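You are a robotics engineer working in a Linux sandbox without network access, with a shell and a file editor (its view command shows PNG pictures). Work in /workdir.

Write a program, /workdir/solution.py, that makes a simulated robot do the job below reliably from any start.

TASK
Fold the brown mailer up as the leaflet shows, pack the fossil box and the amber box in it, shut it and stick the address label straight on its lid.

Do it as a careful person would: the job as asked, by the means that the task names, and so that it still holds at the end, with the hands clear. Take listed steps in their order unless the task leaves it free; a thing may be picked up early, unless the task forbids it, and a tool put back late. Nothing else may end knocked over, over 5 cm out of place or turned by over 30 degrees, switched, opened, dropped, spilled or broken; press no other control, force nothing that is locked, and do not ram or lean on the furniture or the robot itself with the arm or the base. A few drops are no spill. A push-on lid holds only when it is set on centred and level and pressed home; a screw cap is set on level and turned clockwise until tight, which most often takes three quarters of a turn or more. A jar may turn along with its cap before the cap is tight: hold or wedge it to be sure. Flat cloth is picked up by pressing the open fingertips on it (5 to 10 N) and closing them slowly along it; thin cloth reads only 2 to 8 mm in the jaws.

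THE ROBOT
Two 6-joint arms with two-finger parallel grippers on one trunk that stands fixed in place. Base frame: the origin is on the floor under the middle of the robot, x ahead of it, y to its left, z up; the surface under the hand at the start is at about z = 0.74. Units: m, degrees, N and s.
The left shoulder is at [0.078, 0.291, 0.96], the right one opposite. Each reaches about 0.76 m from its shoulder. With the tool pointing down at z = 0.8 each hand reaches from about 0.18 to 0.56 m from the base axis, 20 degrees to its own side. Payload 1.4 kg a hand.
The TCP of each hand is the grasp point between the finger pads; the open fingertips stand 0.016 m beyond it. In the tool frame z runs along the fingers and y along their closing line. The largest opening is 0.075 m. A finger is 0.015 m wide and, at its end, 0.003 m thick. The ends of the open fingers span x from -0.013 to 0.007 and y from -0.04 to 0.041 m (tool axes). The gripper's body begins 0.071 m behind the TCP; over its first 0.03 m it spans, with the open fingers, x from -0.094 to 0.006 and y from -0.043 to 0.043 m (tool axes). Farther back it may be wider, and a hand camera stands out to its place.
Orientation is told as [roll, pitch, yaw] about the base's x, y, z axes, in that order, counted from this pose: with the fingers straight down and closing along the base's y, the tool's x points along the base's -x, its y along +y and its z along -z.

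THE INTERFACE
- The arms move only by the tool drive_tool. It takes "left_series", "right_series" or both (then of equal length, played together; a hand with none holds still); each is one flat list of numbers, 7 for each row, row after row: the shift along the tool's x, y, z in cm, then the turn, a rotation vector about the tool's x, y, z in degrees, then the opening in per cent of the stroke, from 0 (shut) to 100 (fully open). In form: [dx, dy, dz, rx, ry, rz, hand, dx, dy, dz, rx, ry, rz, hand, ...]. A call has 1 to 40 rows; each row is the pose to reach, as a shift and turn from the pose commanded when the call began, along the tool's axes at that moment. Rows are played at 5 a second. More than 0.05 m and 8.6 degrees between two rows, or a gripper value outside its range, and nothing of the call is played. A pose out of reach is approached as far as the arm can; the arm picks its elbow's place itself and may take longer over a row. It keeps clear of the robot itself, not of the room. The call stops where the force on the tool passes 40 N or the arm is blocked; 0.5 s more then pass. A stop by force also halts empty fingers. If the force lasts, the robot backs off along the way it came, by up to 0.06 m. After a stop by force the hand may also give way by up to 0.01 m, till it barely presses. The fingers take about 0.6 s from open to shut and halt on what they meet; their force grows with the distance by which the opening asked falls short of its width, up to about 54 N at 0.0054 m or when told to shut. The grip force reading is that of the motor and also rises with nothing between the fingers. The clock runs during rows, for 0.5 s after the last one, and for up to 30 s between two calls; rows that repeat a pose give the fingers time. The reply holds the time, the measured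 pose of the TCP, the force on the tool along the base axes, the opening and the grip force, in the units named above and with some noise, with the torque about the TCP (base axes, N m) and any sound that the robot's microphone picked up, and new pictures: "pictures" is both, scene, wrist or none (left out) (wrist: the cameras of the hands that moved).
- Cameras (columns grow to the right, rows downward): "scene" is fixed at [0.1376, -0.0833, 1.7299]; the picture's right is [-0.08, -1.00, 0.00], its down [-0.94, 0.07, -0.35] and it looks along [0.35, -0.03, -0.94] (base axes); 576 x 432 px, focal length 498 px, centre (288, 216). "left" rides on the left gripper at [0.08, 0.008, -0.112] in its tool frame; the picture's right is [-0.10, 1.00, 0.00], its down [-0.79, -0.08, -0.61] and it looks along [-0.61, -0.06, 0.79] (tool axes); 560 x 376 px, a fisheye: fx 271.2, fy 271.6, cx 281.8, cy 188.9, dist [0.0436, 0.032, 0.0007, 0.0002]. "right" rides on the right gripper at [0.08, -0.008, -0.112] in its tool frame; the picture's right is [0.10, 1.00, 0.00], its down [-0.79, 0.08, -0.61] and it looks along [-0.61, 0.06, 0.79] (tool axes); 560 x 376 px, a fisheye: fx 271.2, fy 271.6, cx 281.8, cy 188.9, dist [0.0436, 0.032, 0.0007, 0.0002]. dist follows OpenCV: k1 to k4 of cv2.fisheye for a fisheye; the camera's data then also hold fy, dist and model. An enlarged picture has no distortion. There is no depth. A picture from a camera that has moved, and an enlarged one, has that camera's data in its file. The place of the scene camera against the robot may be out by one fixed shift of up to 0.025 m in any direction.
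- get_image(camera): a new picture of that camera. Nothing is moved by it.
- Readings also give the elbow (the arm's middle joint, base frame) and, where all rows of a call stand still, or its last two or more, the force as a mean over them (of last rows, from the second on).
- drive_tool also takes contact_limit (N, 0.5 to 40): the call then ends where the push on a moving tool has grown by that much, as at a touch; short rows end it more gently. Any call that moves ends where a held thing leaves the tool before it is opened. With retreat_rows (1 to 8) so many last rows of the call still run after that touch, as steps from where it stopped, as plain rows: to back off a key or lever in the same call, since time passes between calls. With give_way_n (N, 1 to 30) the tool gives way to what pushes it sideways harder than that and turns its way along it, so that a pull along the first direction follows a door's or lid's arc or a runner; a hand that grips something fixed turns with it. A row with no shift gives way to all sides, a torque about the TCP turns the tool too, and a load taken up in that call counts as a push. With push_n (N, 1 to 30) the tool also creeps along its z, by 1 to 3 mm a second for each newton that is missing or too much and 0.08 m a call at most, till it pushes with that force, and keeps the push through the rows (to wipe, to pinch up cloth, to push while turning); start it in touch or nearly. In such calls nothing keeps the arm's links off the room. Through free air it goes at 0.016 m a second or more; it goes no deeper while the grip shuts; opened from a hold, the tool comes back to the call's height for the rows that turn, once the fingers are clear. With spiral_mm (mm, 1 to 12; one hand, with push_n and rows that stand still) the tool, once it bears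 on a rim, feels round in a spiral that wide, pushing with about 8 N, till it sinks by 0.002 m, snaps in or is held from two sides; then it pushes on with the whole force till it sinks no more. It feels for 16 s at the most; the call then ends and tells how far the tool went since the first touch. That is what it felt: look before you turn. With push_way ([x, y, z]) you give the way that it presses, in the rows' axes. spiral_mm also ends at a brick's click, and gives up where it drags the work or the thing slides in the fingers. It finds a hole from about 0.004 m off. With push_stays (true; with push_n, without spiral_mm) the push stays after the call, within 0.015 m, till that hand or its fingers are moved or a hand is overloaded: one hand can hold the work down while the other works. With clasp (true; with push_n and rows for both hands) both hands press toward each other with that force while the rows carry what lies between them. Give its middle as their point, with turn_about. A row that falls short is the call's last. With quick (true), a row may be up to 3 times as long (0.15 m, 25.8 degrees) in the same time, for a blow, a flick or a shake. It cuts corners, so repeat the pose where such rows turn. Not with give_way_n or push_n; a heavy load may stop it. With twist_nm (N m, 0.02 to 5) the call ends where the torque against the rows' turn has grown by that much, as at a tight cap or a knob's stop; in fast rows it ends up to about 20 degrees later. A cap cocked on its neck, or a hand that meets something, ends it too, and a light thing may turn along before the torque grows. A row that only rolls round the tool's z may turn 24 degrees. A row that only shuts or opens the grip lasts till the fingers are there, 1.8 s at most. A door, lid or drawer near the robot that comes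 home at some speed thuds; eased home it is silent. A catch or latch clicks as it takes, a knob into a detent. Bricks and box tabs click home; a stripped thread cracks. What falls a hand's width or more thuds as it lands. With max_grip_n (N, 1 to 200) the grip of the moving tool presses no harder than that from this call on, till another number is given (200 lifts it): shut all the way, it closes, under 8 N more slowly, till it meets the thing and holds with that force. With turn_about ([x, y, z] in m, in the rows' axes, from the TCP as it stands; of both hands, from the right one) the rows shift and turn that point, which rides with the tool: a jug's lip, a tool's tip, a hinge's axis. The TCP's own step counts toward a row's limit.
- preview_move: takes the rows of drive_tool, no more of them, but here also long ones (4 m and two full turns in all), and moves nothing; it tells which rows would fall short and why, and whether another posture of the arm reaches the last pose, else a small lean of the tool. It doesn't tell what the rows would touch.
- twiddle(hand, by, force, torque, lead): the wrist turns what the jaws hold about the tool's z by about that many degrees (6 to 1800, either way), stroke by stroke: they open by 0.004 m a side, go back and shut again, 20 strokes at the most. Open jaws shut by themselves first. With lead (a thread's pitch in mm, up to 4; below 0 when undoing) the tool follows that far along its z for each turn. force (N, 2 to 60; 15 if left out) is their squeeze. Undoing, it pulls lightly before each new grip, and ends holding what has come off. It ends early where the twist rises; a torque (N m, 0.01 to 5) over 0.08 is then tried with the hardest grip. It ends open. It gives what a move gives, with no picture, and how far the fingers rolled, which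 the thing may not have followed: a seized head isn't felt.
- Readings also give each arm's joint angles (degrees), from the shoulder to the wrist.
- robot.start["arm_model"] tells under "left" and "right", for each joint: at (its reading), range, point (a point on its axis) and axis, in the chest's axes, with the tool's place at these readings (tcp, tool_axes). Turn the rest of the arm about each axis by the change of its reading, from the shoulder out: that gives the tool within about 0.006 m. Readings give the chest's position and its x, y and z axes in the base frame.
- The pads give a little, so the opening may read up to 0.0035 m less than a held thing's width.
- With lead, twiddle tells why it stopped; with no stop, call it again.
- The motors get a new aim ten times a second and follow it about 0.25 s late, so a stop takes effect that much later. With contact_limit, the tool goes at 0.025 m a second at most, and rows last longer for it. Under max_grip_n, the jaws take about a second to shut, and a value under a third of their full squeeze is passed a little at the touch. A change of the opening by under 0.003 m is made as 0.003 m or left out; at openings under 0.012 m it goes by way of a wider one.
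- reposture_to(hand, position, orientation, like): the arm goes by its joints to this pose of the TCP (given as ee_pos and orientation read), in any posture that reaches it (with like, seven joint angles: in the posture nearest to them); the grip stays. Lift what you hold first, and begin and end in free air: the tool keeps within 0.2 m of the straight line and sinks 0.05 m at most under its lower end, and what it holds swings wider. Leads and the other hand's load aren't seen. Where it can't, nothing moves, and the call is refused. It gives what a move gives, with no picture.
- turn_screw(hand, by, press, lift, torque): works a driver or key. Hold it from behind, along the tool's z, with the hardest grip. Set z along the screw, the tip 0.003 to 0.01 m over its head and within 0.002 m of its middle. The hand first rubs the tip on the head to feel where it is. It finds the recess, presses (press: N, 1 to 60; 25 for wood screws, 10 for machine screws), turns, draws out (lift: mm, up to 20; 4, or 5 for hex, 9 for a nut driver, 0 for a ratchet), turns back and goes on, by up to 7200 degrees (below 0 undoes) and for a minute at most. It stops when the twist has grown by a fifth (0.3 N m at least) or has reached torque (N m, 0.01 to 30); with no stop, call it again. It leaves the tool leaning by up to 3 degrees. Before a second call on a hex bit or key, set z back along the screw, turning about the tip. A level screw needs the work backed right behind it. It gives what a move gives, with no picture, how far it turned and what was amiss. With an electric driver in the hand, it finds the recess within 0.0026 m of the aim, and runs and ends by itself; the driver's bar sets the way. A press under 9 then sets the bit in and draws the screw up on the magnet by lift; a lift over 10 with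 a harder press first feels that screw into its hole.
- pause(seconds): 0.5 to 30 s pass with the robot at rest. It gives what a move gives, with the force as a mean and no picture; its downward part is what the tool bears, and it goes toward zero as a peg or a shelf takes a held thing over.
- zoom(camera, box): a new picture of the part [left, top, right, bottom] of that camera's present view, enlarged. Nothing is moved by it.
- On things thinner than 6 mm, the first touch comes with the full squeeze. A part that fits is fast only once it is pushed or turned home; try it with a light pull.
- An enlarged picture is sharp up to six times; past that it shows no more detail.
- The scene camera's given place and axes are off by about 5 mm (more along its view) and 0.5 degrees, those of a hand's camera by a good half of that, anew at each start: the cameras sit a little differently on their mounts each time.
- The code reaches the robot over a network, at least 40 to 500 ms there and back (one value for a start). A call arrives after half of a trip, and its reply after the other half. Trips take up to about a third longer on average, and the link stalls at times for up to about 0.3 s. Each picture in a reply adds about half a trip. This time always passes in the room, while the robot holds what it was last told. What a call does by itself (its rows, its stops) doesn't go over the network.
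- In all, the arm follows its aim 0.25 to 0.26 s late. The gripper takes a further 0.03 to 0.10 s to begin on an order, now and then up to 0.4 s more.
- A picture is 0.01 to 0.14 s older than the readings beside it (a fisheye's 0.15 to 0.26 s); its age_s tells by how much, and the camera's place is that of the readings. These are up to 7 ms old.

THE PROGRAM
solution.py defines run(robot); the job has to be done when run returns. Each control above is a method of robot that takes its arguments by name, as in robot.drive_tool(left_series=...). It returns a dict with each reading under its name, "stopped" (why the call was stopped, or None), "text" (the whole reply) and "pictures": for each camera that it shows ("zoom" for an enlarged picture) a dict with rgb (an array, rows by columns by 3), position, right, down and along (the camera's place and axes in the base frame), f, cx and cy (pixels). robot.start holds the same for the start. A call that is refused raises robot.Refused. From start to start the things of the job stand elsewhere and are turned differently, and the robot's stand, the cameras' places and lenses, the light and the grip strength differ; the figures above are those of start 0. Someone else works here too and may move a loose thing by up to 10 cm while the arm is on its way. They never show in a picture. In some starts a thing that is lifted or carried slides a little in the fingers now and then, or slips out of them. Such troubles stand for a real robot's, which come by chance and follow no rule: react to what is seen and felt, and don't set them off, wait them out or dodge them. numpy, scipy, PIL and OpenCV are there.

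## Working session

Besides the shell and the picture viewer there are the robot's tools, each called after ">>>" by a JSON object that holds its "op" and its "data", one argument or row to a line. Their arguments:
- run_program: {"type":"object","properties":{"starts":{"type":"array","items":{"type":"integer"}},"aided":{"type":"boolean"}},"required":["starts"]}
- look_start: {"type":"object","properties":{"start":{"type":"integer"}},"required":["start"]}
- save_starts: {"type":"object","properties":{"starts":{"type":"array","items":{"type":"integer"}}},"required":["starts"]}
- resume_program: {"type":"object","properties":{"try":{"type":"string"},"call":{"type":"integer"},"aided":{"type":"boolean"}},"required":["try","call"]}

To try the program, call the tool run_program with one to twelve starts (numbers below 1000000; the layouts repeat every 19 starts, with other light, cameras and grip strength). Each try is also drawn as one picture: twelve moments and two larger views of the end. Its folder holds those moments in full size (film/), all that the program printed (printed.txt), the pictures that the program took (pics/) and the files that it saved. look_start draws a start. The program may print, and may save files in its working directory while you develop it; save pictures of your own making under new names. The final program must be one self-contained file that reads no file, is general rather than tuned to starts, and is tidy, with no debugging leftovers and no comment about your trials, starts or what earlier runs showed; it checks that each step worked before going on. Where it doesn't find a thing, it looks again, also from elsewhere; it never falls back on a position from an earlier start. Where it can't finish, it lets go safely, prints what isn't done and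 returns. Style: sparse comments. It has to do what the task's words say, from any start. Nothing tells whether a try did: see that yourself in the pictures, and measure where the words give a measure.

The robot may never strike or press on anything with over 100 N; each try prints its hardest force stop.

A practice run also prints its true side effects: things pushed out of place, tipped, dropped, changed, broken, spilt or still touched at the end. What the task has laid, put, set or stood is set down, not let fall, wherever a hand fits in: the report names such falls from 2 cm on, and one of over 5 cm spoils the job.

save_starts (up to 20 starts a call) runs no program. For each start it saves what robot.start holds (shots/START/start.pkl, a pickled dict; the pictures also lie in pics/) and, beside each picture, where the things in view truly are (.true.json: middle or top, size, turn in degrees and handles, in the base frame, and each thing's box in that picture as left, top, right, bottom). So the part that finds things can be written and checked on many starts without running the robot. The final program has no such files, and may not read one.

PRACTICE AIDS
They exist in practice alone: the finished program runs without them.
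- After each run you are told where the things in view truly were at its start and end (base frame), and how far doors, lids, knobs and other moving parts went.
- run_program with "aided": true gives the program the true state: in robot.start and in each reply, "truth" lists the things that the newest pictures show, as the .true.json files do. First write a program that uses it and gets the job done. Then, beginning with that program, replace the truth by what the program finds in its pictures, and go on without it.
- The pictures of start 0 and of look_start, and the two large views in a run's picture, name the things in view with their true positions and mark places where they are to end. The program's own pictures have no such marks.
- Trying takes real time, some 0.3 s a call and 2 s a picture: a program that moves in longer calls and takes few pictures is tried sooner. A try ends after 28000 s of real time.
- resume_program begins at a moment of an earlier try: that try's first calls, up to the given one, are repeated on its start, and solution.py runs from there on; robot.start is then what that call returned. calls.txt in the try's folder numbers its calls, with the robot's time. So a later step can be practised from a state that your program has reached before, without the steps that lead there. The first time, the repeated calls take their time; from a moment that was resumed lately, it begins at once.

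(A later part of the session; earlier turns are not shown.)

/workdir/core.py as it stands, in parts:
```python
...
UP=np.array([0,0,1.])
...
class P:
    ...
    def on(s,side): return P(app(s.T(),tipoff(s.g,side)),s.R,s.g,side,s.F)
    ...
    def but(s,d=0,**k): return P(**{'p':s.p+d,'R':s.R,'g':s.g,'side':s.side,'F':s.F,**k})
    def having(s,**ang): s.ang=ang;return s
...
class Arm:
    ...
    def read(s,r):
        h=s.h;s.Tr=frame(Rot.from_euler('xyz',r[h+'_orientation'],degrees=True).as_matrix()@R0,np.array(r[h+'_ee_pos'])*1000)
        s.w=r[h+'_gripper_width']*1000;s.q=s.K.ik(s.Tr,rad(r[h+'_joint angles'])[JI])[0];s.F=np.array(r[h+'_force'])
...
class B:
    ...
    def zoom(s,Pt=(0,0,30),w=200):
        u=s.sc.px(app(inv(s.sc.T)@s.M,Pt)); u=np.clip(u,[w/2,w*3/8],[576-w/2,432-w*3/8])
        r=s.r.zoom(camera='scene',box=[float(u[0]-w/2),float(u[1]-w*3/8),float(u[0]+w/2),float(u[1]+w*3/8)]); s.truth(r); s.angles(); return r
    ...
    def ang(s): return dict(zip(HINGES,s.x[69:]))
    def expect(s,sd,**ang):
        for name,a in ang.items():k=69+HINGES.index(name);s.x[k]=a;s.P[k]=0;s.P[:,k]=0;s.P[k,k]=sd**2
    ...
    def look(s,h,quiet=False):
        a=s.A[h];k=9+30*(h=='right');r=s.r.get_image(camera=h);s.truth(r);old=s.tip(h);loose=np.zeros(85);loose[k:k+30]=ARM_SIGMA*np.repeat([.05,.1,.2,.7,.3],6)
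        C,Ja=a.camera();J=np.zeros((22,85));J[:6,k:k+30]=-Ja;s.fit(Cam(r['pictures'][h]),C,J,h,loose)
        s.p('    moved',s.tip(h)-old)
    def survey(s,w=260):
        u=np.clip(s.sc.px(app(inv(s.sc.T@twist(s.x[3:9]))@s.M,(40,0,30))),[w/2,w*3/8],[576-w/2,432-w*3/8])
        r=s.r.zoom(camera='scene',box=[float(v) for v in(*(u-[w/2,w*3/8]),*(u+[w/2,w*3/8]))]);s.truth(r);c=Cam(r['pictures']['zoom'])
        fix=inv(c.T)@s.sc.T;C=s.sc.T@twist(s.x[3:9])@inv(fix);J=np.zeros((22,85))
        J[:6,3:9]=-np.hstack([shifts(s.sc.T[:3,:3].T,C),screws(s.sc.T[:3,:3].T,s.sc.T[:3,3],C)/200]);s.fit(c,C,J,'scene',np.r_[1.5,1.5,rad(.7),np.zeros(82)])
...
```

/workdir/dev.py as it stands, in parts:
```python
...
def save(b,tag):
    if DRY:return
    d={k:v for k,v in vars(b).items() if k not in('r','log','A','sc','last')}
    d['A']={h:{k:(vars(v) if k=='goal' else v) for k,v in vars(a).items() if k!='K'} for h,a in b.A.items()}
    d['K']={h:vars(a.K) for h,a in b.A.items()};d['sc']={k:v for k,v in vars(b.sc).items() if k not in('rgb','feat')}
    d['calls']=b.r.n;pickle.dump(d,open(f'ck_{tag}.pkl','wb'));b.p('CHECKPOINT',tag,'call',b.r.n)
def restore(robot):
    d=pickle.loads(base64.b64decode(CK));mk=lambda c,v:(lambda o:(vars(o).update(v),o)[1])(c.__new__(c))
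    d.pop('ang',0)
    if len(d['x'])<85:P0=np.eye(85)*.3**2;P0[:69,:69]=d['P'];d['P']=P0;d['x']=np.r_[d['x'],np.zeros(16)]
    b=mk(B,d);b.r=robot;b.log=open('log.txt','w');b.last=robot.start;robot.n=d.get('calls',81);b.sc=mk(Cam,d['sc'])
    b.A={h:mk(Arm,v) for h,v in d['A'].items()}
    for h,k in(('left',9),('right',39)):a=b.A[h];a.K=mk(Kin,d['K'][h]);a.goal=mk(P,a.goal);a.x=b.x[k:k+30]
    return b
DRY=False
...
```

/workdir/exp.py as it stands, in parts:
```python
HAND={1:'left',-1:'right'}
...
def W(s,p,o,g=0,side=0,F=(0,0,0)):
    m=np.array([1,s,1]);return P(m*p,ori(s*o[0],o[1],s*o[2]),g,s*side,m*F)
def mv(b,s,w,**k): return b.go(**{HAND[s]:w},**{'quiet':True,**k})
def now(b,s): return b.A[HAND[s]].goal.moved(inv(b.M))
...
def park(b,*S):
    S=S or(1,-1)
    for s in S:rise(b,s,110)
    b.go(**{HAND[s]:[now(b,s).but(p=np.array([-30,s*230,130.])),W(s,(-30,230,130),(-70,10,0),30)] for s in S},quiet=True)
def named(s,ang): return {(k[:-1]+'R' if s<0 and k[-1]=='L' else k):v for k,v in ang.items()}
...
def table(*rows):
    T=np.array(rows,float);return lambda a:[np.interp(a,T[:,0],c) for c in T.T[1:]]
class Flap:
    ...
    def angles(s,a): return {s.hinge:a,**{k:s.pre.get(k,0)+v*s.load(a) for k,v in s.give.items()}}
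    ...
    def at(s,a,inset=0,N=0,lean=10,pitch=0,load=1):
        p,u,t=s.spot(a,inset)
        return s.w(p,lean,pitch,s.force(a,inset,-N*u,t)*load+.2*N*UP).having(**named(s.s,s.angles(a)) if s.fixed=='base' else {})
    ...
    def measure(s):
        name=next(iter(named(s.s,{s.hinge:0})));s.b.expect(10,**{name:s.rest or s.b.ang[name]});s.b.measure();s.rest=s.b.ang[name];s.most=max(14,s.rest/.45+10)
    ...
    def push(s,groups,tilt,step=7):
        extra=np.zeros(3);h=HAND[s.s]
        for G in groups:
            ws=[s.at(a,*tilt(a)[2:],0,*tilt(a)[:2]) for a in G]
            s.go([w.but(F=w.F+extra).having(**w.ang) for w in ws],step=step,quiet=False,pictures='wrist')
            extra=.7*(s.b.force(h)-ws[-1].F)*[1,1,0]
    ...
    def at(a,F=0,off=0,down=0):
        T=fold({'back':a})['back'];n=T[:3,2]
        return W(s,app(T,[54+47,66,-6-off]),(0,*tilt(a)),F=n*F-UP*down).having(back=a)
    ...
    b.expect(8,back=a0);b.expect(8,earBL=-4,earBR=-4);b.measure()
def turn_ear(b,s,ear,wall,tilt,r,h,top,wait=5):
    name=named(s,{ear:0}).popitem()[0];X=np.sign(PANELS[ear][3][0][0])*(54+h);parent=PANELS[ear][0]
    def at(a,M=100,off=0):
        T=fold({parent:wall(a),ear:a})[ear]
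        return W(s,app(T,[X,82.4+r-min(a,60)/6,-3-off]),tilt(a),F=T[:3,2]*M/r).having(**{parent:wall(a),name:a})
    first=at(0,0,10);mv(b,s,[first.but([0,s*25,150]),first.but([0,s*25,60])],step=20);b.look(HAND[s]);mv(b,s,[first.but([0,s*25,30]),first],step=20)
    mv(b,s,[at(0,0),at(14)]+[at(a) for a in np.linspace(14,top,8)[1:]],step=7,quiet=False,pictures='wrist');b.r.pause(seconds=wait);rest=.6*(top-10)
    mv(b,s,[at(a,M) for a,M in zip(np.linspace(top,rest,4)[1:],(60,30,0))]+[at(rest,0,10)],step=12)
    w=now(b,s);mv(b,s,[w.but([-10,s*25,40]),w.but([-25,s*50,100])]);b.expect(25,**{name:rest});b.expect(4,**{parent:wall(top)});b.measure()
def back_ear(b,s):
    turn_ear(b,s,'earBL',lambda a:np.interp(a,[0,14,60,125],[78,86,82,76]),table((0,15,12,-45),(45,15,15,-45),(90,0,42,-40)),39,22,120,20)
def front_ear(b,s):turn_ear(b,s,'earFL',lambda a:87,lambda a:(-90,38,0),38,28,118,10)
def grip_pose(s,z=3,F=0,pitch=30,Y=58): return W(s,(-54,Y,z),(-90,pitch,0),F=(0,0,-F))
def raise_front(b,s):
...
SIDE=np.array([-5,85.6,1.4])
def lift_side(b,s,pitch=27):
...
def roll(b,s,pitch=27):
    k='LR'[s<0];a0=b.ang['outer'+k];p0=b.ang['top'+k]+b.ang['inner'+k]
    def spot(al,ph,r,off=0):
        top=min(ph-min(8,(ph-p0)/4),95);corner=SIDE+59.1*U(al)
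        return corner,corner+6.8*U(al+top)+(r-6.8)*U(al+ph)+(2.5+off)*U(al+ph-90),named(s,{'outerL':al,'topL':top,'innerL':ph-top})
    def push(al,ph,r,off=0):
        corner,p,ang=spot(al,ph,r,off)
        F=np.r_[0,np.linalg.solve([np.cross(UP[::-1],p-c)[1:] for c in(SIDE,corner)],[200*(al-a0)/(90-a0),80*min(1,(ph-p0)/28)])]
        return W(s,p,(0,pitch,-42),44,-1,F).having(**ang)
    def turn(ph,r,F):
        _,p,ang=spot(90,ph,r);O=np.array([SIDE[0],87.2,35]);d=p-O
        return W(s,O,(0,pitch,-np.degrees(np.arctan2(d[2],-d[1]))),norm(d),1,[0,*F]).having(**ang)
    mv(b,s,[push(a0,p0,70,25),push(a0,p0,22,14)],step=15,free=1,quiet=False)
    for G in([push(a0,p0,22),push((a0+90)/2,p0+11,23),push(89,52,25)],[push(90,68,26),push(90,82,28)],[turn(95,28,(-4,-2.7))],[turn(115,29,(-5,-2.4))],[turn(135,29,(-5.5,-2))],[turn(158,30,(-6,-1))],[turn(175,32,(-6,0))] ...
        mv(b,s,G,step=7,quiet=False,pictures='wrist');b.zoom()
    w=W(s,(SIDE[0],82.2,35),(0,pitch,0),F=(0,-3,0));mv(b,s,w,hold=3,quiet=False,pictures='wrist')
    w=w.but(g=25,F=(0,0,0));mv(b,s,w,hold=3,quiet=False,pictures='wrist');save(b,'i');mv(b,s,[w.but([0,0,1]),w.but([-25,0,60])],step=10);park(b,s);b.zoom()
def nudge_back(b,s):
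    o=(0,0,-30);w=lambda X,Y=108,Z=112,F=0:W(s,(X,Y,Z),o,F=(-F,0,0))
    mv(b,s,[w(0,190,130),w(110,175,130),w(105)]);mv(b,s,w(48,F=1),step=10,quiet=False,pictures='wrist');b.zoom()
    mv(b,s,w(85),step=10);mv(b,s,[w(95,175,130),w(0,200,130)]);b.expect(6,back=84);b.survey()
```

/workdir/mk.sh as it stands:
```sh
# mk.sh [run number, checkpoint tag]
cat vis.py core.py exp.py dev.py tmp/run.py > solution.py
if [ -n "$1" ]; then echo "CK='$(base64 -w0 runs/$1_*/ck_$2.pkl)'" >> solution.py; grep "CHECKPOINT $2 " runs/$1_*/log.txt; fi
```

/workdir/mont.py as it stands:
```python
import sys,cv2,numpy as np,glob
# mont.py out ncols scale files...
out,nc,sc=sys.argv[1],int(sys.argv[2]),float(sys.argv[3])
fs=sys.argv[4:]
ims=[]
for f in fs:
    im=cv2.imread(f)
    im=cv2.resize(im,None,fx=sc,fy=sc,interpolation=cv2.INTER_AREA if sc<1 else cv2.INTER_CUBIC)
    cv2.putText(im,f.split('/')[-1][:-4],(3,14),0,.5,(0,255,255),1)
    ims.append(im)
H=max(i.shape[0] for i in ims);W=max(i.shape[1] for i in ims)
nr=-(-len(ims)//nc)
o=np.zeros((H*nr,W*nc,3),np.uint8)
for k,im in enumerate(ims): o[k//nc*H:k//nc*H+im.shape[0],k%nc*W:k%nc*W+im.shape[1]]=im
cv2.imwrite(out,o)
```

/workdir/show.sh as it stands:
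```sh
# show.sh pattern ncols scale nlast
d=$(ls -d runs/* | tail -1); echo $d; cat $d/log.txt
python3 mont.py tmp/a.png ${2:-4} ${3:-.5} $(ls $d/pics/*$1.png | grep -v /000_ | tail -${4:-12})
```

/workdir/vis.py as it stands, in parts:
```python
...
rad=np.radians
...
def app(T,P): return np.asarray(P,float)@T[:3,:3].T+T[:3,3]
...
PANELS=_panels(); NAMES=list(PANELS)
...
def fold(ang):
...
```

```bash
cd /workdir; bash show.sh zoom 4 .5 8 | uniq | cut -c1-200
```

```text
runs/054_start15
 l t 422.3 want [ 48. 108. 112.] err [2.6 0.2 1.7] rot [-0.4 -0.5  0.5] F [-1.3 -0.2 -0.5] w 0.0
   t 422.3 [0.39, -0.032, 0.742] -4.0 0 back=93 front=90 earBL=74 earFL=81 wingL=8 lid=4 earBR=-8
look scene 174 n 219 M [389.8 -32.5] [-3.7] ([0.39, -0.032], -4.0) front=88(90) back=87(86) earFL=86(81) earBL=77 earBR=-7(-8)
 l t 435.7 want [ -5.  207.2  -2. ] err [1.9 1.6 2.6] rot [-0.2 -0.2  0.2] F [ 0.1 -3.5 -3.6] w 30.1
 l t 438.2 want [ -3.1 170.1  68.9] err [ 0.6 -8.6  1.1] rot [-1.3 -0.4 -0.3] F [ 0.1 -0.8 -1.5] w 29.8
   t 438.2 [0.39, -0.032, 0.742] -4.0 0 front=90 earBL=74 earFL=81 innerL=-1 wingL=2 topL=11 earBR=-8
look scene 181 n 231 M [389.8 -32.6] [-3.7] ([0.39, -0.032], -4.0) front=89(90) back=87 earFL=86(81) earBL=78(74) topL=10(11) earBR=-7(-8)
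 l t 444.9 want [ -5.  218.2  18.3] err [ 0.3  1.1 -0.6] rot [0.2 0.2 0.2] F [-0.1 -0.2  0.3] w 29.8
 l t 445.9 want [ -5.  218.2   7. ] err [-0.4  1.9  0.1] rot [0.2 0.2 0.2] F [ 0.2 -0.6 -0.5] w 29.8
 l t 447.5 want [ -5.  203.8   7. ] err [-1.7  1.2 -0.3] rot [-0.1  0.3  0.1] F [ 0.3 -1.2  0.3] w 29.8
 l t 451.0 want [ -5.  153.   54.8] err [4.2 2.9 4. ] rot [-0.1 -0.8  0.4] F [ 0.4 -2.3 -1.9] w 29.9
   t 451.0 [0.39, -0.032, 0.742] -4.0 0 front=90 earBL=74 earFL=81 innerL=13 wingL=2 outerL=11 topL=56 earBR=-8
 l t 454.9 want [ -5.  152.5  55.6] err [3.9 1.5 3.1] rot [ 0.4 -0.9  0.1] F [ 0.1 -0.9 -0.2] w 1.9
   t 454.9 [0.39, -0.032, 0.741] -4.0 0 front=90 earBL=74 earFL=81 innerL=10 wingL=2 outerL=10 topL=59 earBR=-8
 l t 458.2 want [ -5.   86.  103.2] err [ 4.2 -7.4  6.2] rot [-2.1 -1.2 -0.7] F [ 0.3 -3.  -1.2] w 1.9
   t 458.2 [0.39, -0.032, 0.742] -4.0 0 front=90 earBL=90 earFL=90 innerL=-5 wingL=2 outerL=90 topL=16 lid=1
look left 194 n 83 M [390.3 -33. ] [-3.7] ([0.39, -0.032], -4.0) front=89(90) back=86(78) earFL=86 earBL=78 outerL=46(42) topL=22(27) earBR=-7(-8)
    moved [ 1.1 -1.5  3.4]
look scene 195 n 243 M [390. -33.] [-3.8] ([0.39, -0.032], -4.0) front=89(90) back=82(78) earFL=86 earBL=78 outerL=45(42) topL=22(27) earBR=-7(-8)
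CHECKPOINT h call 195
 l t 472.4 want [ -5.  151.4  56.9] err [-1.3  0.8 -1.2] rot [-0.2  0.3  0.2] F [ 0.3 -0.4 -0.1] w 43.8
 l t 475.9 want [-5.  69.4 78.8] err [-4.4  3.4 -5.5] rot [1.  0.9 0.2] F [ 0.7 -3.  -2.4] w 43.7
   t 475.9 [0.39, -0.032, 0.741] -4.0 0 front=90 earBL=94 earFL=90 innerL=5 wingL=2 outerL=90 topL=51 earBR=-8
 l t 477.6 want [-5.  58.4 67.8] err [-1.4  1.2  0.7] rot [-0.1  0.3 -0.1] F [ 1.2 -3.9 -4.1] w 43.8
   t 477.6 [0.39, -0.032, 0.741] -4.0 0 back=76 front=90 earBL=99 earFL=90 innerL=14 wingL=2 outerL=90 topL=68
   t 477.6 [0.39, -0.032, 0.741] -4.0 0 back=76 front=90 earBL=99 earFL=90 innerL=14 wingL=2 outerL=90 topL=69
 l t 478.7 want [-5.  87.2 35. ] err [-1.4  0.1  4.5] rot [-0.7  0.2  0. ] F [ 2.7 -7.3 -7.6] w 40.0
   t 478.7 [0.39, -0.032, 0.741] -4.0 0 back=76 front=90 earBL=100 earFL=90 innerL=15 wingL=2 outerL=90 topL=72
   t 478.7 [0.39, -0.032, 0.741] -4.0 0 back=76 front=90 earBL=101 earFL=90 innerL=14 wingL=2 outerL=90 topL=72
 l t 480.0 want [-5.  87.2 35. ] err [-0.6  0.4  4.8] rot [-1.   0.1  0.1] F [ 2.6 -7.7 -7.5] w 34.6
   t 480.0 [0.39, -0.033, 0.741] -4.0 0 back=77 front=90 earBL=99 earFL=96 innerL=41 wingL=2 outerL=91 topL=67
   TEXT ['stopped in row 2 (left hand): the held thing left the tool; the commanded pose is now the measured one']
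 l t 483.0 want [-5.  87.2 35. ] err [0.5 0.2 5.2] rot [-0.6 -0.1 -0. ] F [ 2.  -7.4 -6.5] w 27.5
   t 483.0 [0.392, -0.033, 0.741] -5.0 0 back=77 front=90 earBL=96 earFL=90 innerL=68 wingL=2 outerL=90 topL=62
   TEXT ['stopped in row 2 (left hand): the held thing left the tool; the commanded pose is now the measured one']
 l t 486.3 want [-5.  87.2 35. ] err [ 6.1 -3.3  6.6] rot [-0.6 -1.5  0. ] F [ 0.3 -6.2 -3.1] w 20.8
   t 486.3 [0.395, -0.038, 0.741] -6.0 0 back=77 front=89 earBL=93 earFL=90 innerL=96 wingL=2 outerL=90 topL=53
 l t 487.8 want [-5.  87.2 35. ] err [ 8.9 -5.6  8.6] rot [-1.9 -1.8 -0.3] F [-0.1 -5.7 -2.2] w 14.7
   t 487.8 [0.397, -0.04, 0.742] -7.0 0 back=77 front=89 earBL=92 earFL=90 innerL=108 wingL=2 outerL=90 topL=53
   t 487.8 [0.397, -0.04, 0.742] -7.0 0 back=77 front=89 earBL=92 earFL=90 innerL=109 wingL=2 outerL=90 topL=53
 l t 490.1 want [-5.  82.2 35. ] err [ 8.  -7.9  9.3] rot [-1.1 -1.9 -1.7] F [ 0.2 -2.6 -2.6] w 8.6
   t 490.1 [0.398, -0.04, 0.742] -7.0 0 back=78 front=89 earBL=90 earFL=90 innerL=123 wingL=1 outerL=90 topL=54
 l t 492.2 want [-5.  82.2 35. ] err [ 9.6 -8.6  9.5] rot [-1.9 -1.9 -0.9] F [-0.2  0.5 -2.1] w 23.7
   t 492.2 [0.398, -0.04, 0.742] -6.0 0 back=78 front=89 earBL=89 earFL=89 innerL=103 wingL=1 outerL=89 topL=48
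CHECKPOINT i call 214
   t 500.8 [0.395, -0.034, 0.744] -5.0 2 back=78 front=89 earFL=86 innerL=66 topL=37 earBR=-8 wingR=1 outerR=2
```

```bash
cd /workdir
sed -i 's/np.interp(a,\[0,14,60,125\],\[78,86,82,76\]),table((0,15,12,-45),(45,15,15,-45),(90,0,42,-40)),39,22,120,20)/np.interp(a,[0,14,60,125],[82,88,84,75]),table((0,15,12,-45),(45,15,15,-45),(90,0,42,-40),(150,-10,42,-25)),39,22,150,8)/' exp.py
cat > tmp/run.py <<'E'
ANG=dict(back=80,front=14)
def main(robot):
    b=restore(robot);s=-1;b.expect(2,front=90)
    back_ear(b,1);nudge_back(b,1);front_ear(b,1);save(b,'g');lift_side(b,1);save(b,'h');roll(b,1)
E
bash mk.sh 053 f
```

```text
CHECKPOINT f call 152
```

>>> {"op": "resume_program", "data": {
  "try": "runs/053_start15",
  "call": 152,
  "aided": true
}}

```text
start 15: the program ran to its end; ended at 500 s after 66 calls; force stops 0; side effects: swap box is still touched; swap box front is still touched; picture: runs/055_start15/film.png
truly, at the start (base frame, m): brown mailer middle [0.359, -0.015, 0.741], turned -81.0 degrees; fossil box middle [0.484, 0.263, 0.753], turned -87.0 degrees; brown mailer inside top [0.363, -0.015, 0.743], turned -81.0 degrees; amber box middle [0.388, 0.258, 0.753], turned -87.0 degrees; address label middle [0.444, -0.408, 0.815], turned -64.0 degrees; brown mailer right front ear middle [0.295, -0.133, 0.741], turned to -0.0 degrees (shut 90.0, open 0.0); brown mailer left inner wall middle [0.33, 0.163, 0.741], turned to 0.0 degrees (shut 90.0, open 0.0); brown mailer right outer wall middle [0.378, -0.129, 0.741], turned to -0.0 degrees (shut 90.0, open 0.0); brown mailer left wall top middle [0.335, 0.131, 0.741], turned to 0.0 degrees (shut 90.0, open 0.0); brown mailer right wall top middle [0.383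, -0.162, 0.741], turned to 0.0 degrees (shut 90.0, open 0.0); brown mailer left outer wall middle [0.341, 0.099, 0.741], turned to -0.0 degrees (shut 90.0, open 0.0); brown mailer front wall middle [0.277, -0.028, 0.741], turned to 0.0 degrees (shut 90.0, open 0.0); brown mailer right inner wall middle [0.388, -0.194, 0.741], turned to 0.0 degrees (shut 90.0, open 0.0); swap tray middle [0.436, 0.26, 0.746], turned -87.0 degrees; brown mailer left back ear middle [0.423, 0.103, 0.741], turned to 0.0 degrees (shut 90.0, open 0.0); brown mailer right back ear middle [0.457, -0.107, 0.741], turned to 0.0 degrees (shut 90.0, open 0.0)
truly, at the end (base frame, m): brown mailer middle [0.393, -0.032, 0.745], turned -94.0 degrees; fossil box middle [0.484, 0.263, 0.753], turned -87.0 degrees; brown mailer inside top [0.397, -0.032, 0.747], turned -94.0 degrees; amber box middle [0.388, 0.258, 0.753], turned -87.0 degrees; address label middle [0.444, -0.408, 0.815], turned -64.0 degrees; brown mailer right front ear middle [0.331, -0.135, 0.769], turned to 0.0 degrees (shut 90.0, open 0.0); brown mailer front wall middle [0.339, -0.029, 0.774], turned to 89.6 degrees (shut 90.0, open 0.0); brown mailer right outer wall middle [0.385, -0.147, 0.742], turned to 2.3 degrees (shut 90.0, open 0.0); brown mailer right wall top middle [0.382, -0.18, 0.742], turned to 0.0 degrees (shut 90.0, open 0.0); brown mailer right back ear middle [0.454, -0.143, 0.765], turned to -5.8 degrees (shut 90.0, open 0.0); brown mailer right inner wall middle [0.38, -0.212, 0.742], turned to 0.0 degrees (shut 90.0, open 0.0); brown mailer back wall middle [0.46, -0.038, 0.772], turned to 64.3 degrees (shut 90.0, open 0.0); brown mailer left wall top middle [0.402, 0.087, 0.8], turned to 58.5 degrees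 (shut 90.0, open 0.0); brown mailer left front ear middle [0.369, 0.053, 0.777], turned to 86.2 degrees (shut 90.0, open 0.0); brown mailer left inner wall middle [0.4, 0.062, 0.82], turned to 31.4 degrees (shut 90.0, open 0.0); swap tray middle [0.436, 0.26, 0.746], turned -87.0 degrees
truly, parts that move: brown mailer right front ear turns from 90 (shut) to 0 (open) degrees: -0 at the start, -0 to -0 on the way, 0 at the end; brown mailer left inner wall turns from 90 (shut) to 0 (open) degrees: 0 at the start, -2.7 to 58.8 on the way, 31.4 at the end; brown mailer right outer wall turns from 90 (shut) to 0 (open) degrees: -0 at the start, -0 to 2.4 on the way, 2.3 at the end; brown mailer left wall top turns from 90 (shut) to 0 (open) degrees: 0 at the start, -0.2 to 100.2 on the way, 58.5 at the end; brown mailer right wall top turns from 90 (shut) to 0 (open) degrees: 0 at the start, -0.1 to 0 on the way, 0 at the end; brown mailer left outer wall turns from 90 (shut) to 0 (open) degrees: -0 at the start, -0 to 90.5 on the way, 51.8 at the end; brown mailer front wall turns from 90 (shut) to 0 (open) degrees: 0 at the start, 0 to 90.7 on the way, 89.6 at the end; brown mailer right inner wall turns from 90 (shut) to 0 (open) degrees: 0 at the start, 0 to 0.1 on the way, 0 at the end
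```

```bash
cd /workdir; bash show.sh zoom 4 .5 8 | uniq | cut -c1-200 | grep -v "^ l"
```

```text
runs/055_start15
look left 154 n 138 M [389.6 -32.1] [-3.3] ([0.389, -0.031], -3.0) front=90(91) back=81(82) earBL=-7(-8) earBR=-7(-8)
    moved [0.4 0.5 1.6]
   t 359.7 [0.389, -0.032, 0.742] -3.0 0 back=71 front=91 earBL=-9 earFL=-3
look scene 160 n 179 M [389.5 -32.1] [-3.4] ([0.389, -0.032], -3.0) front=90(90) back=71(71) earFL=0(-3) earBL=95 earBR=-7(-8)
   t 380.7 [0.39, -0.032, 0.742] -3.0 0 back=95 front=90 earBL=-9 wingL=8 earBR=-8
look scene 166 n 202 M [389.6 -32.1] [-3.5] ([0.39, -0.032], -3.0) front=90(90) back=86(86) earBL=95 earBR=-7(-8)
look left 168 n 104 M [389.7 -32.2] [-3.5] ([0.39, -0.032], -3.0) front=90(90) back=86(86) earFL=0(-3) earBL=95 earBR=-7(-8)
    moved [0.4 0.9 0.4]
   t 398.6 [0.39, -0.032, 0.741] -3.0 0 back=86 front=90 earBL=-9 earFL=134 wingL=2
look scene 174 n 203 M [389.7 -32.3] [-3.6] ([0.39, -0.032], -3.0) front=82(90) back=86(86) earFL=86(80) earBL=95 earBR=-7(-8)
CHECKPOINT g call 174
   t 428.0 [0.39, -0.032, 0.742] -4.0 0 front=90 earBL=-9 earFL=80 innerL=-1 wingL=2 topL=13 earBR=-8
look scene 181 n 210 M [389.7 -32.3] [-3.7] ([0.39, -0.032], -4.0) front=81(90) back=86 earFL=86(80) earBL=95(-9) topL=13(13) earBR=-7(-8)
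   t 440.9 [0.39, -0.032, 0.741] -4.0 0 front=90 earBL=-9 earFL=80 innerL=13 wingL=2 outerL=8 topL=60 earBR=-8
   t 453.7 [0.39, -0.032, 0.742] -4.0 0 front=90 earBL=-9 earFL=80 innerL=9 wingL=2 outerL=8 topL=61 earBR=-8
   t 457.0 [0.39, -0.032, 0.742] -4.0 0 front=90 earBL=-13 earFL=89 innerL=-3 wingL=2 outerL=83 topL=26 earBR=-8
   t 457.0 [0.39, -0.032, 0.742] -4.0 0 front=90 earBL=-12 earFL=89 innerL=-3 wingL=2 outerL=84 topL=24 earBR=-8
look left 194 n 83 M [389.7 -32.2] [-3.7] ([0.39, -0.032], -4.0) front=81(90) back=86(64) earFL=86 earBL=95 outerL=43(42) topL=26(28) earBR=-7(-8)
    moved [ 2.  -1.1  2.1]
look scene 195 n 143 M [389.6 -32.2] [-3.7] ([0.39, -0.032], -4.0) front=81(90) back=86(64) earFL=87 earBL=95 outerL=43(42) topL=25(28) earBR=-7(-8)
CHECKPOINT h call 195
   t 474.7 [0.39, -0.032, 0.742] -4.0 0 front=90 earBL=-10 earFL=90 innerL=4 wingL=2 outerL=90 topL=48
   t 474.7 [0.39, -0.032, 0.741] -4.0 0 front=90 earBL=-10 earFL=90 innerL=4 wingL=2 outerL=90 topL=48
   t 476.4 [0.39, -0.032, 0.741] -4.0 0 back=62 front=90 earBL=-10 earFL=90 innerL=9 outerL=90 topL=76
   t 477.5 [0.39, -0.032, 0.741] -4.0 0 back=60 front=90 earBL=-10 earFL=90 innerL=10 outerL=90 topL=79
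   t 478.8 [0.391, -0.033, 0.741] -4.0 0 back=60 front=90 earBL=-10 earFL=90 innerL=10 outerL=90 topL=97
   TEXT ['stopped in row 2 (left hand): the held thing left the tool; the commanded pose is now the measured one']
   t 481.9 [0.392, -0.033, 0.741] -4.0 0 back=60 front=90 earBL=-10 earFL=90 innerL=26 outerL=90 topL=100
   TEXT ['stopped in row 2 (left hand): the held thing left the tool; the commanded pose is now the measured one']
   t 485.1 [0.395, -0.036, 0.741] -6.0 0 back=60 front=90 earBL=-10 earFL=90 innerL=53 outerL=90 topL=100
   t 486.6 [0.397, -0.04, 0.742] -7.0 0 back=60 front=90 earBL=-10 earFL=90 innerL=58 outerL=90 topL=100
   t 488.9 [0.397, -0.04, 0.741] -7.0 0 back=60 front=90 earBL=-10 earFL=90 innerL=59 outerL=90 topL=100
   t 491.1 [0.397, -0.039, 0.742] -7.0 0 back=60 front=89 earBL=-10 earFL=89 innerL=51 outerL=89 topL=97
CHECKPOINT i call 214
   t 499.7 [0.393, -0.032, 0.745] -4.0 2 back=64 front=90 earFL=86 innerL=31 topL=58 earBR=-6 outerR=2
```

```bash
cd /workdir; python3 - <<'E'
import re
s=open('exp.py').read()
s=s.replace("first=at(0,0,10);mv(b,s,[first.but([0,s*25,150])","a0=b.ang[name];first=at(a0,0,14);mv(b,s,[first.but([0,s*25,150])")
s=s.replace("mv(b,s,[at(0,0),at(14)]+","mv(b,s,[at(a0,0),at(14)]+")
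s=s.replace("b.expect(25,**{name:rest});b.expect(4,**{parent:wall(top)})","b.expect(35,**{name:rest-10});b.expect(4,**{parent:wall(top)})")
a=s.index("    for G in([push(a0,p0,22)");b=s.index("def nudge_back")
s=s[:a]+'''    mv(b,s,[push(a0,p0,22),push((a0+90)/2,p0+11,23),push(89,52,25),push(90,68,26),push(90,82,28)],step=7,quiet=False,pictures='wrist');b.zoom()
    mv(b,s,[turn(95,28,(-3,-2.7)),turn(115,29,(-4,-3)),turn(135,30,(-4.5,-3)),turn(155,32,(-4.5,-3))],step=7,quiet=False,pictures='wrist');b.zoom();save(b,'i')
    lock(b,s,pitch)
def lock(b,s,pitch=27):
    w=lambda z,g,F,roll=0:W(s,(SIDE[0],87.2,z),(0,pitch,roll),g,1,F)
    mv(b,s,w(18,34,(0,-5,-2)),step=6,quiet=False,pictures='wrist');b.zoom()
    for g in(24,14,0):mv(b,s,w(18,g,(0,-3,-3)),hold=3,quiet=False,pictures='wrist');b.zoom()
    v=w(18,0,(0,0,0)).on(0).but([0,-s*5,0],g=25);mv(b,s,v,hold=3,quiet=False,pictures='wrist');mv(b,s,[v.but([0,0,1]),v.but([-25,0,70])],step=10);park(b,s);b.zoom()
'''+s[b:]
open('exp.py','w').write(s)
E
bash mk.sh 053 f
```

```text
CHECKPOINT f call 152
```

>>> {"op": "resume_program", "data": {
  "try": "runs/053_start15",
  "call": 152,
  "aided": true
}}

```text
start 15: the program ran to its end; ended at 499 s after 62 calls; force stops 0; side effects: swap box is still touched; swap box front is still touched; picture: runs/056_start15/film.png
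truly, at the start (base frame, m): brown mailer middle [0.359, -0.015, 0.741], turned -81.0 degrees; fossil box middle [0.484, 0.263, 0.753], turned -87.0 degrees; brown mailer inside top [0.363, -0.015, 0.743], turned -81.0 degrees; amber box middle [0.388, 0.258, 0.753], turned -87.0 degrees; address label middle [0.444, -0.408, 0.815], turned -64.0 degrees; brown mailer right front ear middle [0.295, -0.133, 0.741], turned to -0.0 degrees (shut 90.0, open 0.0); brown mailer left inner wall middle [0.33, 0.163, 0.741], turned to 0.0 degrees (shut 90.0, open 0.0); brown mailer right outer wall middle [0.378, -0.129, 0.741], turned to -0.0 degrees (shut 90.0, open 0.0); brown mailer left wall top middle [0.335, 0.131, 0.741], turned to 0.0 degrees (shut 90.0, open 0.0); brown mailer right wall top middle [0.383, -0.162, 0.741], turned to 0.0 degrees (shut 90.0, open 0.0); brown mailer left outer wall middle [0.341, 0.099, 0.741], turned to -0.0 degrees (shut 90.0, open 0.0); brown mailer front wall middle [0.277, -0.028, 0.741], turned to 0.0 degrees (shut 90.0, open 0.0); brown mailer right inner wall middle [0.388, -0.194, 0.741], turned to 0.0 degrees (shut 90.0, open 0.0); swap tray middle [0.436, 0.26, 0.746], turned -87.0 degrees; brown mailer left back ear middle [0.423, 0.103, 0.741], turned to 0.0 degrees (shut 90.0, open 0.0); brown mailer right back ear middle [0.457, -0.107, 0.741], turned to 0.0 degrees (shut 90.0, open 0.0)
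truly, at the end (base frame, m): brown mailer middle [0.387, -0.027, 0.742], turned -92.0 degrees; fossil box middle [0.484, 0.263, 0.753], turned -87.0 degrees; brown mailer inside top [0.391, -0.027, 0.744], turned -92.0 degrees; amber box middle [0.388, 0.258, 0.753], turned -87.0 degrees; address label middle [0.444, -0.408, 0.815], turned -64.0 degrees; brown mailer right front ear middle [0.329, -0.131, 0.77], turned to -0.1 degrees (shut 90.0, open 0.0); brown mailer front wall middle [0.333, -0.025, 0.772], turned to 89.9 degrees (shut 90.0, open 0.0); brown mailer right outer wall middle [0.383, -0.142, 0.742], turned to 0.9 degrees (shut 90.0, open 0.0); brown mailer right wall top middle [0.381, -0.175, 0.742], turned to 0.4 degrees (shut 90.0, open 0.0); brown mailer right back ear middle [0.451, -0.135, 0.766], turned to -7.4 degrees (shut 90.0, open 0.0); brown mailer right inner wall middle [0.38, -0.207, 0.743], turned to 0.0 degrees (shut 90.0, open 0.0); brown mailer back wall middle [0.453, -0.029, 0.769], turned to 66.4 degrees (shut 90.0, open 0.0); brown mailer left wall top middle [0.392, 0.098, 0.791], turned to 34.3 degrees (shut 90.0, open 0.0); brown mailer left inner wall middle [0.391, 0.074, 0.809], turned to 66.2 degrees (shut 90.0, open 0.0); brown mailer left front ear middle [0.36, 0.058, 0.771], turned to 86.1 degrees (shut 90.0, open 0.0); swap tray middle [0.436, 0.26, 0.746], turned -87.0 degrees
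truly, parts that move: brown mailer right front ear turns from 90 (shut) to 0 (open) degrees: -0 at the start, -0.1 to -0 on the way, -0.1 at the end; brown mailer left inner wall turns from 90 (shut) to 0 (open) degrees: 0 at the start, -3.5 to 115.1 on the way, 66.2 at the end; brown mailer right outer wall turns from 90 (shut) to 0 (open) degrees: -0 at the start, -0 to 0.9 on the way, 0.9 at the end; brown mailer left wall top turns from 90 (shut) to 0 (open) degrees: 0 at the start, 0 to 69.2 on the way, 34.3 at the end; brown mailer right wall top turns from 90 (shut) to 0 (open) degrees: 0 at the start, 0 to 0.4 on the way, 0.4 at the end; brown mailer left outer wall turns from 90 (shut) to 0 (open) degrees: -0 at the start, -0 to 90.5 on the way, 48.5 at the end; brown mailer front wall turns from 90 (shut) to 0 (open) degrees: 0 at the start, 0 to 90.7 on the way, 89.9 at the end; brown mailer right inner wall turns from 90 (shut) to 0 (open) degrees: 0 at the start, 0 to 0 on the way, 0 at the end
```

```bash
cd /workdir; bash show.sh zoom 4 .5 8 | uniq | cut -c1-200
```

```text
runs/056_start15
look left 154 n 117 M [390.1 -32. ] [-3.3] ([0.389, -0.031], -3.0) front=90(91) back=81(82) earBL=-8(-8) earBR=-7(-8)
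    moved [-0.2  0.2  2.2]
 l t 359.9 want [42.  59.5 27.4] err [10.6 -3.8 12.6] rot [-1.4 -2.6  0.3] F [ 2.  -1.7 -2.5] w 0.0
   t 359.9 [0.389, -0.031, 0.741] -3.0 0 back=60 front=91 earBL=146 earFL=-3
look scene 160 n 208 M [389.7 -32.3] [-3.4] ([0.389, -0.032], -3.0) front=89(90) back=65(65) earFL=0(-3) earBL=105(87) earBR=-7(-8)
 l t 380.2 want [ 48. 108. 112.] err [-5.3  4.7 -2.6] rot [1.  1.2 0.2] F [-0.2 -1.   0.1] w 0.0
   t 380.2 [0.392, -0.033, 0.741] -5.0 0 front=90 earBL=87 earFL=-3 earBR=-8
look scene! 166 n 217 M [390.3 -33.4] [-5.2] ([0.392, -0.033], -5.0) front=89(90) back=66(65) earFL=0(-3) earBL=105 earBR=-7(-8)
look left 168 n 142 M [391.5 -34.6] [-5.3] ([0.392, -0.033], -5.0) front=89(90) back=66(65) earFL=0(-3) earBL=105 earBR=-7(-8)
    moved [-1.3  2.1  0.8]
 l t 398.0 want [-28.7  73.1  30.8] err [-2.3 -4.5  3.9] rot [-1.3  0.6 -0.3] F [-0.5 -2.  -1.5] w 0.0
   t 398.0 [0.392, -0.033, 0.741] -5.0 0 back=65 front=90 earBL=87 earFL=136 earBR=-8
look scene 174 n 234 M [391.5 -34.6] [-5.3] ([0.392, -0.033], -5.0) front=89(90) back=66(65) earFL=83(82) earBL=105 earBR=-7(-8)
CHECKPOINT g call 174
 l t 425.0 want [ -5.  207.2  -2. ] err [1.8 1.9 2.7] rot [-0.  -0.1  0.3] F [ 0.1 -3.4 -3.7] w 31.4
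 l t 427.4 want [ -3.2 170.5  68.9] err [-4.6 -7.  -2.9] rot [-1.2  0.6 -0.4] F [ 0.4 -0.7 -0. ] w 31.0
   t 427.4 [0.392, -0.033, 0.741] -5.0 0 front=90 earBL=87 earFL=82 topL=11 earBR=-8
look scene 181 n 231 M [391.6 -34.6] [-5.3] ([0.392, -0.033], -5.0) front=89(90) back=66 earFL=83(82) earBL=105(87) topL=11(11) earBR=-7(-8)
 l t 434.1 want [ -5.  218.   19.7] err [ 1.   1.4 -0.3] rot [ 0.2  0.3 -0.1] F [-0.1 -0.2  0. ] w 31.0
 l t 435.3 want [ -5. 218.   7.] err [ 0.6  2.3 -1.1] rot [ 0.2 -0.3  0.1] F [-0.1 -0.3  0.3] w 31.0
 l t 436.9 want [ -5.  202.8   7. ] err [-2.3  1.4 -2.3] rot [-0.   0.1  0.2] F [ 0.1 -0.8  1.5] w 31.0
 l t 440.4 want [ -5.  153.   54.8] err [4.  2.7 2.6] rot [ 0.1 -0.7  0.5] F [-0.1 -1.9 -0.7] w 31.2
   t 440.4 [0.392, -0.033, 0.741] -5.0 0 front=90 earBL=87 earFL=82 innerL=14 outerL=10 topL=56 earBR=-8
 l t 453.3 want [ -5.  152.5  55.6] err [3.1 1.6 2.5] rot [-0.  -1.3  0.1] F [ 0.1 -0.8  0. ] w 2.9
   t 453.3 [0.392, -0.033, 0.742] -5.0 0 front=90 earBL=87 earFL=82 innerL=10 outerL=12 topL=57 earBR=-8
 l t 456.6 want [ -5.   86.  103.2] err [ 5.3 -8.2  3.8] rot [-2.  -1.5 -0.4] F [-0.4 -2.8  0.1] w 3.0
   t 456.6 [0.392, -0.034, 0.742] -5.0 0 front=90 earBL=91 earFL=90 innerL=-4 outerL=90 topL=16 earBR=-8
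look left 194 n 147 M [392.2 -34.3] [-5.4] ([0.392, -0.034], -5.0) front=89(90) back=66(65) earFL=83 earBL=105 outerL=45(44) topL=23(25) earBR=-7(-8)
    moved [-0.  -1.5  2.1]
look scene 195 n 243 M [392.1 -34.3] [-5.4] ([0.392, -0.034], -5.0) front=89(90) back=66(65) earFL=83 earBL=105 outerL=44(44) topL=23(25) earBR=-7(-8)
CHECKPOINT h call 195
 l t 471.0 want [ -5.  151.4  57. ] err [-1.6  0.8 -1.6] rot [-0.3  0.2  0.2] F [ 0.3 -0.4  0. ] w 43.8
 l t 475.2 want [-5.  58.4 67.8] err [0.2 0.9 0.4] rot [0.5 0.  0.3] F [ 0.4 -2.8 -3. ] w 43.8
   t 475.2 [0.392, -0.034, 0.741] -5.0 0 back=65 front=90 earBL=101 earFL=90 innerL=13 outerL=90 topL=69
   t 475.2 [0.392, -0.034, 0.741] -5.0 0 back=65 front=90 earBL=101 earFL=90 innerL=12 outerL=90 topL=69
 l t 477.8 want [-5.  87.2 35. ] err [0.3 0.2 8.6] rot [-0.7 -0.1  0. ] F [ 2.6 -5.8 -8.9] w 22.7
   t 477.8 [0.392, -0.034, 0.741] -5.0 0 back=65 front=90 earBL=93 earFL=94 innerL=98 outerL=90 topL=44
   t 477.8 [0.392, -0.034, 0.741] -5.0 0 back=65 front=90 earBL=93 earFL=93 innerL=99 outerL=90 topL=43
CHECKPOINT i call 200
 l t 479.8 want [-5.  87.2 18. ] err [ 3.5  0.6 16.2] rot [-0.1 -1.1  0.1] F [  3.5  -6.2 -11. ] w 33.4
   t 479.8 [0.392, -0.034, 0.741] -5.0 0 back=65 front=90 earBL=93 earFL=90 innerL=102 outerL=90 topL=40
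 l t 481.9 want [-5.  87.2 18. ] err [ 3.8 -1.7 15.9] rot [-1.1 -1.1  0.2] F [  3.4  -3.8 -11.7] w 27.8
   t 481.9 [0.392, -0.034, 0.741] -5.0 0 back=65 front=90 earBL=89 earFL=89 innerL=110 outerL=89 topL=37
   t 481.9 [0.392, -0.034, 0.741] -5.0 0 back=65 front=90 earBL=89 earFL=89 innerL=111 outerL=89 topL=36
 l t 484.1 want [-5.  87.2 18. ] err [ 4.  -1.5 16. ] rot [-1.3 -1.1  0.1] F [  3.4  -3.6 -11.5] w 22.7
   t 484.1 [0.392, -0.034, 0.741] -5.0 0 back=65 front=90 earBL=90 earFL=90 innerL=115 outerL=90 topL=38
 l t 486.2 want [-5.  87.2 18. ] err [ 4.3 -0.6 15.9] rot [-2.8 -1.3 -0.2] F [  3.4  -3.  -11.1] w 22.6
   t 486.2 [0.392, -0.034, 0.741] -5.0 0 back=66 front=90 earBL=89 earFL=90 innerL=114 outerL=90 topL=39
 l t 488.4 want [-5.  82.2 18. ] err [ 6.8 -7.8 15.8] rot [-1.7 -1.6  0.3] F [ 2.6 -0.5 -7.2] w 28.6
   t 488.4 [0.392, -0.034, 0.741] -5.0 0 back=66 front=90 earBL=89 earFL=89 innerL=112 outerL=89 topL=35
   TEXT ['stopped in row 9 (left hand): the held thing left the tool; the commanded pose is now the measured one']
   t 498.6 [0.387, -0.027, 0.742] -2.0 0 back=66 front=90 earFL=86 innerL=66 topL=34 earBR=-7
```

```bash
cd /workdir
python3 - <<'E'
s=open('exp.py').read()
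a=s.index("def turn_ear");b=s.index("def grip_pose")
s=s[:a]+'''def turn_ear(b,s,ear,tilt,top,wait=8,r=39):
    name=named(s,{ear:0}).popitem()[0];way=np.sign(PANELS[ear][3][0][0]);parent=PANELS[ear][0]
    def at(a,h,M=100,off=0,wall=90):
        T=fold({parent:wall,ear:a})[ear]
        return W(s,app(T,[way*(52.6+h),82.4+r-min(a,60)/6,-3-off]),tilt(a),F=T[:3,2]*M/r-UP*M/60).having(**{parent:wall,name:a})
    b.survey();a0,w0=b.ang[name],b.ang[parent];first=at(a0,34,0,14,w0)
    mv(b,s,[first.but([0,s*25,150]),first.but([0,s*25,60])],step=20);b.look(HAND[s]);mv(b,s,[first.but([0,s*25,30]),first],step=20,free=1)
    mv(b,s,[at(a0,34,0,0,w0),at(14,32)]+[at(a,np.interp(a,[14,top],[32,16])) for a in np.linspace(14,top,8)[1:]],step=7,quiet=False,pictures='wrist');b.r.pause(seconds=wait);b.zoom();rest=.63*(top-10)
    mv(b,s,[at(a,h,M) for a,h,M in zip(np.linspace(top,rest,4)[1:],(15,14,13),(60,30,0))]+[at(rest,14,0,10)],step=12)
    w=now(b,s);mv(b,s,[w.but([-10,s*25,40]),w.but([-25,s*50,100])]);b.expect(35,**{name:rest-10});b.expect(4,**{parent:88});b.measure()
def back_ear(b,s):turn_ear(b,s,'earBL',table((0,15,12,-45),(45,15,15,-45),(90,0,42,-40),(150,-10,42,-25)),148)
def front_ear(b,s):turn_ear(b,s,'earFL',lambda a:(-90,38,0),132)
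'''+s[b:]
a=s.index("def nudge_back")
s=s[:a]+'''def nudge_back(b,s):
    o=(0,0,-30);w=lambda X,Y=108,Z=108,F=0:W(s,(X,Y,Z),o,F=(-F,0,0));X=78+108/np.tan(rad(b.ang['back']))
    mv(b,s,[w(0,190,130),w(X,175,130),w(X)]);mv(b,s,w(48,F=1),step=10,quiet=False,pictures='wrist')
    mv(b,s,w(85),step=10);mv(b,s,[w(95,175,130),w(0,200,130)]);b.expect(8,back=84);b.survey()
'''
open('exp.py','w').write(s)
E
cat > tmp/run.py <<'E'
ANG=dict(back=80,front=14)
def main(robot):
    b=restore(robot);s=-1;b.expect(2,front=90)
    back_ear(b,1)
    if b.ang['back']<84:nudge_back(b,1)
    front_ear(b,1);save(b,'g');lift_side(b,1);save(b,'h');roll(b,1)
E
bash mk.sh 053 f
```

```text
CHECKPOINT f call 152
```

>>> {"op": "resume_program", "data": {
  "try": "runs/053_start15",
  "call": 152,
  "aided": true
}}

```text
start 15: the program ran to its end; ended at 375 s after 10 calls; force stops 0; side effects: swap box is still touched; swap box front is still touched; picture: runs/057_start15/film.png
truly, at the start (base frame, m): brown mailer middle [0.359, -0.015, 0.741], turned -81.0 degrees; fossil box middle [0.484, 0.263, 0.753], turned -87.0 degrees; brown mailer inside top [0.363, -0.015, 0.743], turned -81.0 degrees; amber box middle [0.388, 0.258, 0.753], turned -87.0 degrees; address label middle [0.444, -0.408, 0.815], turned -64.0 degrees; brown mailer right front ear middle [0.295, -0.133, 0.741], turned to -0.0 degrees (shut 90.0, open 0.0); brown mailer left inner wall middle [0.33, 0.163, 0.741], turned to 0.0 degrees (shut 90.0, open 0.0); brown mailer right outer wall middle [0.378, -0.129, 0.741], turned to -0.0 degrees (shut 90.0, open 0.0); brown mailer left wall top middle [0.335, 0.131, 0.741], turned to 0.0 degrees (shut 90.0, open 0.0); brown mailer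 right wall top middle [0.383, -0.162, 0.741], turned to 0.0 degrees (shut 90.0, open 0.0); brown mailer left outer wall middle [0.341, 0.099, 0.741], turned to -0.0 degrees (shut 90.0, open 0.0); brown mailer front wall middle [0.277, -0.028, 0.741], turned to 0.0 degrees (shut 90.0, open 0.0); brown mailer right inner wall middle [0.388, -0.194, 0.741], turned to 0.0 degrees (shut 90.0, open 0.0); swap tray middle [0.436, 0.26, 0.746], turned -87.0 degrees; brown mailer left back ear middle [0.423, 0.103, 0.741], turned to 0.0 degrees (shut 90.0, open 0.0); brown mailer right back ear middle [0.457, -0.107, 0.741], turned to 0.0 degrees (shut 90.0, open 0.0)
truly, at the end (base frame, m): brown mailer middle [0.393, -0.036, 0.741], turned -96.0 degrees; fossil box middle [0.484, 0.263, 0.753], turned -87.0 degrees; brown mailer inside top [0.397, -0.036, 0.743], turned -96.0 degrees; amber box middle [0.388, 0.258, 0.753], turned -87.0 degrees; address label middle [0.444, -0.408, 0.815], turned -64.0 degrees; brown mailer right front ear middle [0.328, -0.136, 0.77], turned to 0.0 degrees (shut 90.0, open 0.0); brown mailer front wall middle [0.339, -0.03, 0.771], turned to 89.7 degrees (shut 90.0, open 0.0); brown mailer right outer wall middle [0.381, -0.151, 0.742], turned to 0.1 degrees (shut 90.0, open 0.0); brown mailer right wall top middle [0.377, -0.183, 0.742], turned to -0.0 degrees (shut 90.0, open 0.0); brown mailer left front ear middle [0.348, 0.076, 0.77], turned to -3.1 degrees (shut 90.0, open 0.0); brown mailer left lid wing middle [0.486, 0.051, 0.849], turned to -0.6 degrees (shut 90.0, open 0.0); brown mailer right back ear middle [0.446, -0.148, 0.768], turned to -8.5 degrees (shut 90.0, open 0.0); brown mailer left wall top middle [0.408, 0.112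, 0.742], turned to 0.2 degrees (shut 90.0, open 0.0); brown mailer left inner wall middle [0.411, 0.144, 0.742], turned to 0.0 degrees (shut 90.0, open 0.0); brown mailer right inner wall middle [0.374, -0.215, 0.742], turned to 0.0 degrees (shut 90.0, open 0.0); brown mailer back wall middle [0.454, -0.042, 0.77], turned to 74.7 degrees (shut 90.0, open 0.0)
truly, parts that move: brown mailer right front ear turns from 90 (shut) to 0 (open) degrees: -0 at the start, -0 to -0 on the way, 0 at the end; brown mailer left inner wall turns from 90 (shut) to 0 (open) degrees: 0 at the start, 0 to 0 on the way, 0 at the end; brown mailer right outer wall turns from 90 (shut) to 0 (open) degrees: -0 at the start, -0 to 0.1 on the way, 0.1 at the end; brown mailer left wall top turns from 90 (shut) to 0 (open) degrees: 0 at the start, 0 to 0.2 on the way, 0.2 at the end; brown mailer right wall top turns from 90 (shut) to 0 (open) degrees: 0 at the start, 0 to 0 on the way, -0 at the end; brown mailer left outer wall turns from 90 (shut) to 0 (open) degrees: -0 at the start, -0 to -0 on the way, -0 at the end; brown mailer front wall turns from 90 (shut) to 0 (open) degrees: 0 at the start, 0 to 90.7 on the way, 89.7 at the end; brown mailer right inner wall turns from 90 (shut) to 0 (open) degrees: 0 at the start, 0 to 0 on the way, 0 at the end
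[('main', 613), ('nudge_back', 581), ('mv', 421), ('go', 373)] RuntimeError(('IK', 'left', '', array([107.1, 175. , 130. ]), array([ 9.9, 66.6, 28.8, 82.5, 60.1,  4.3])))
```

```bash
cd /workdir; bash show.sh zoom 4 .5 8 | uniq | cut -c1-200
```

```text
runs/057_start15
look scene 153 n 228 M [389.4 -31.5] [-3.3] ([0.389, -0.031], -3.0) front=90(91) back=81(82) earBL=-7 earBR=-7(-8)
look left 155 n 110 M [389.5 -31.8] [-3.3] ([0.389, -0.031], -3.0) front=90(91) back=81(82) earBL=-7(-8) earBR=-7(-8)
    moved [0.3 0.2 1.6]
 l t 361.7 want [34.9 60.1 16. ] err [4.4 3.1 2.6] rot [ 0.3 -1.1  1. ] F [ 2.5 -2.6 -2.9] w 0.0
   t 361.7 [0.393, -0.036, 0.741] -6.0 0 back=75 front=90 earBL=123 earFL=-3
   t 361.7 [0.393, -0.036, 0.741] -6.0 0 back=75 front=90 earBL=124 earFL=-3
look scene!!! 162 n 195 M [390.2 -36.8] [-6.1] ([0.393, -0.036], -6.0) front=90(90) back=75(75) earFL=-1(-3) earBL=73 earBR=-8(-8)
```

```bash
cd /workdir
python3 - <<'E'
s=open('exp.py').read()
a=s.index("def nudge_back")
s=s[:a]+'''def nudge_back(b,s):
    o=(0,22,-35);w=lambda X,Y=106,Z=104,F=0:W(s,(X,Y,Z),o,F=(-F,0,0));X=86+120/np.tan(rad(b.ang['back']))
    mv(b,s,[w(0,200,120),w(X,175,110),w(X)]);mv(b,s,w(54,F=1),step=10,quiet=False,pictures='wrist')
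    mv(b,s,w(90),step=10);mv(b,s,[w(95,175,110),w(0,200,120)]);b.expect(8,back=84);b.survey()
'''
open('exp.py','w').write(s)
E
cat > tmp/run.py <<'E'
ANG=dict(back=65,front=90)
def main(robot):
    b=restore(robot);s=-1;b.expect(2,front=90,earBL=87)
    nudge_back(b,1);save(b,'g');lift_side(b,1);save(b,'h');roll(b,1)
E
bash mk.sh 056 g
```

```text
CHECKPOINT g call 174
```

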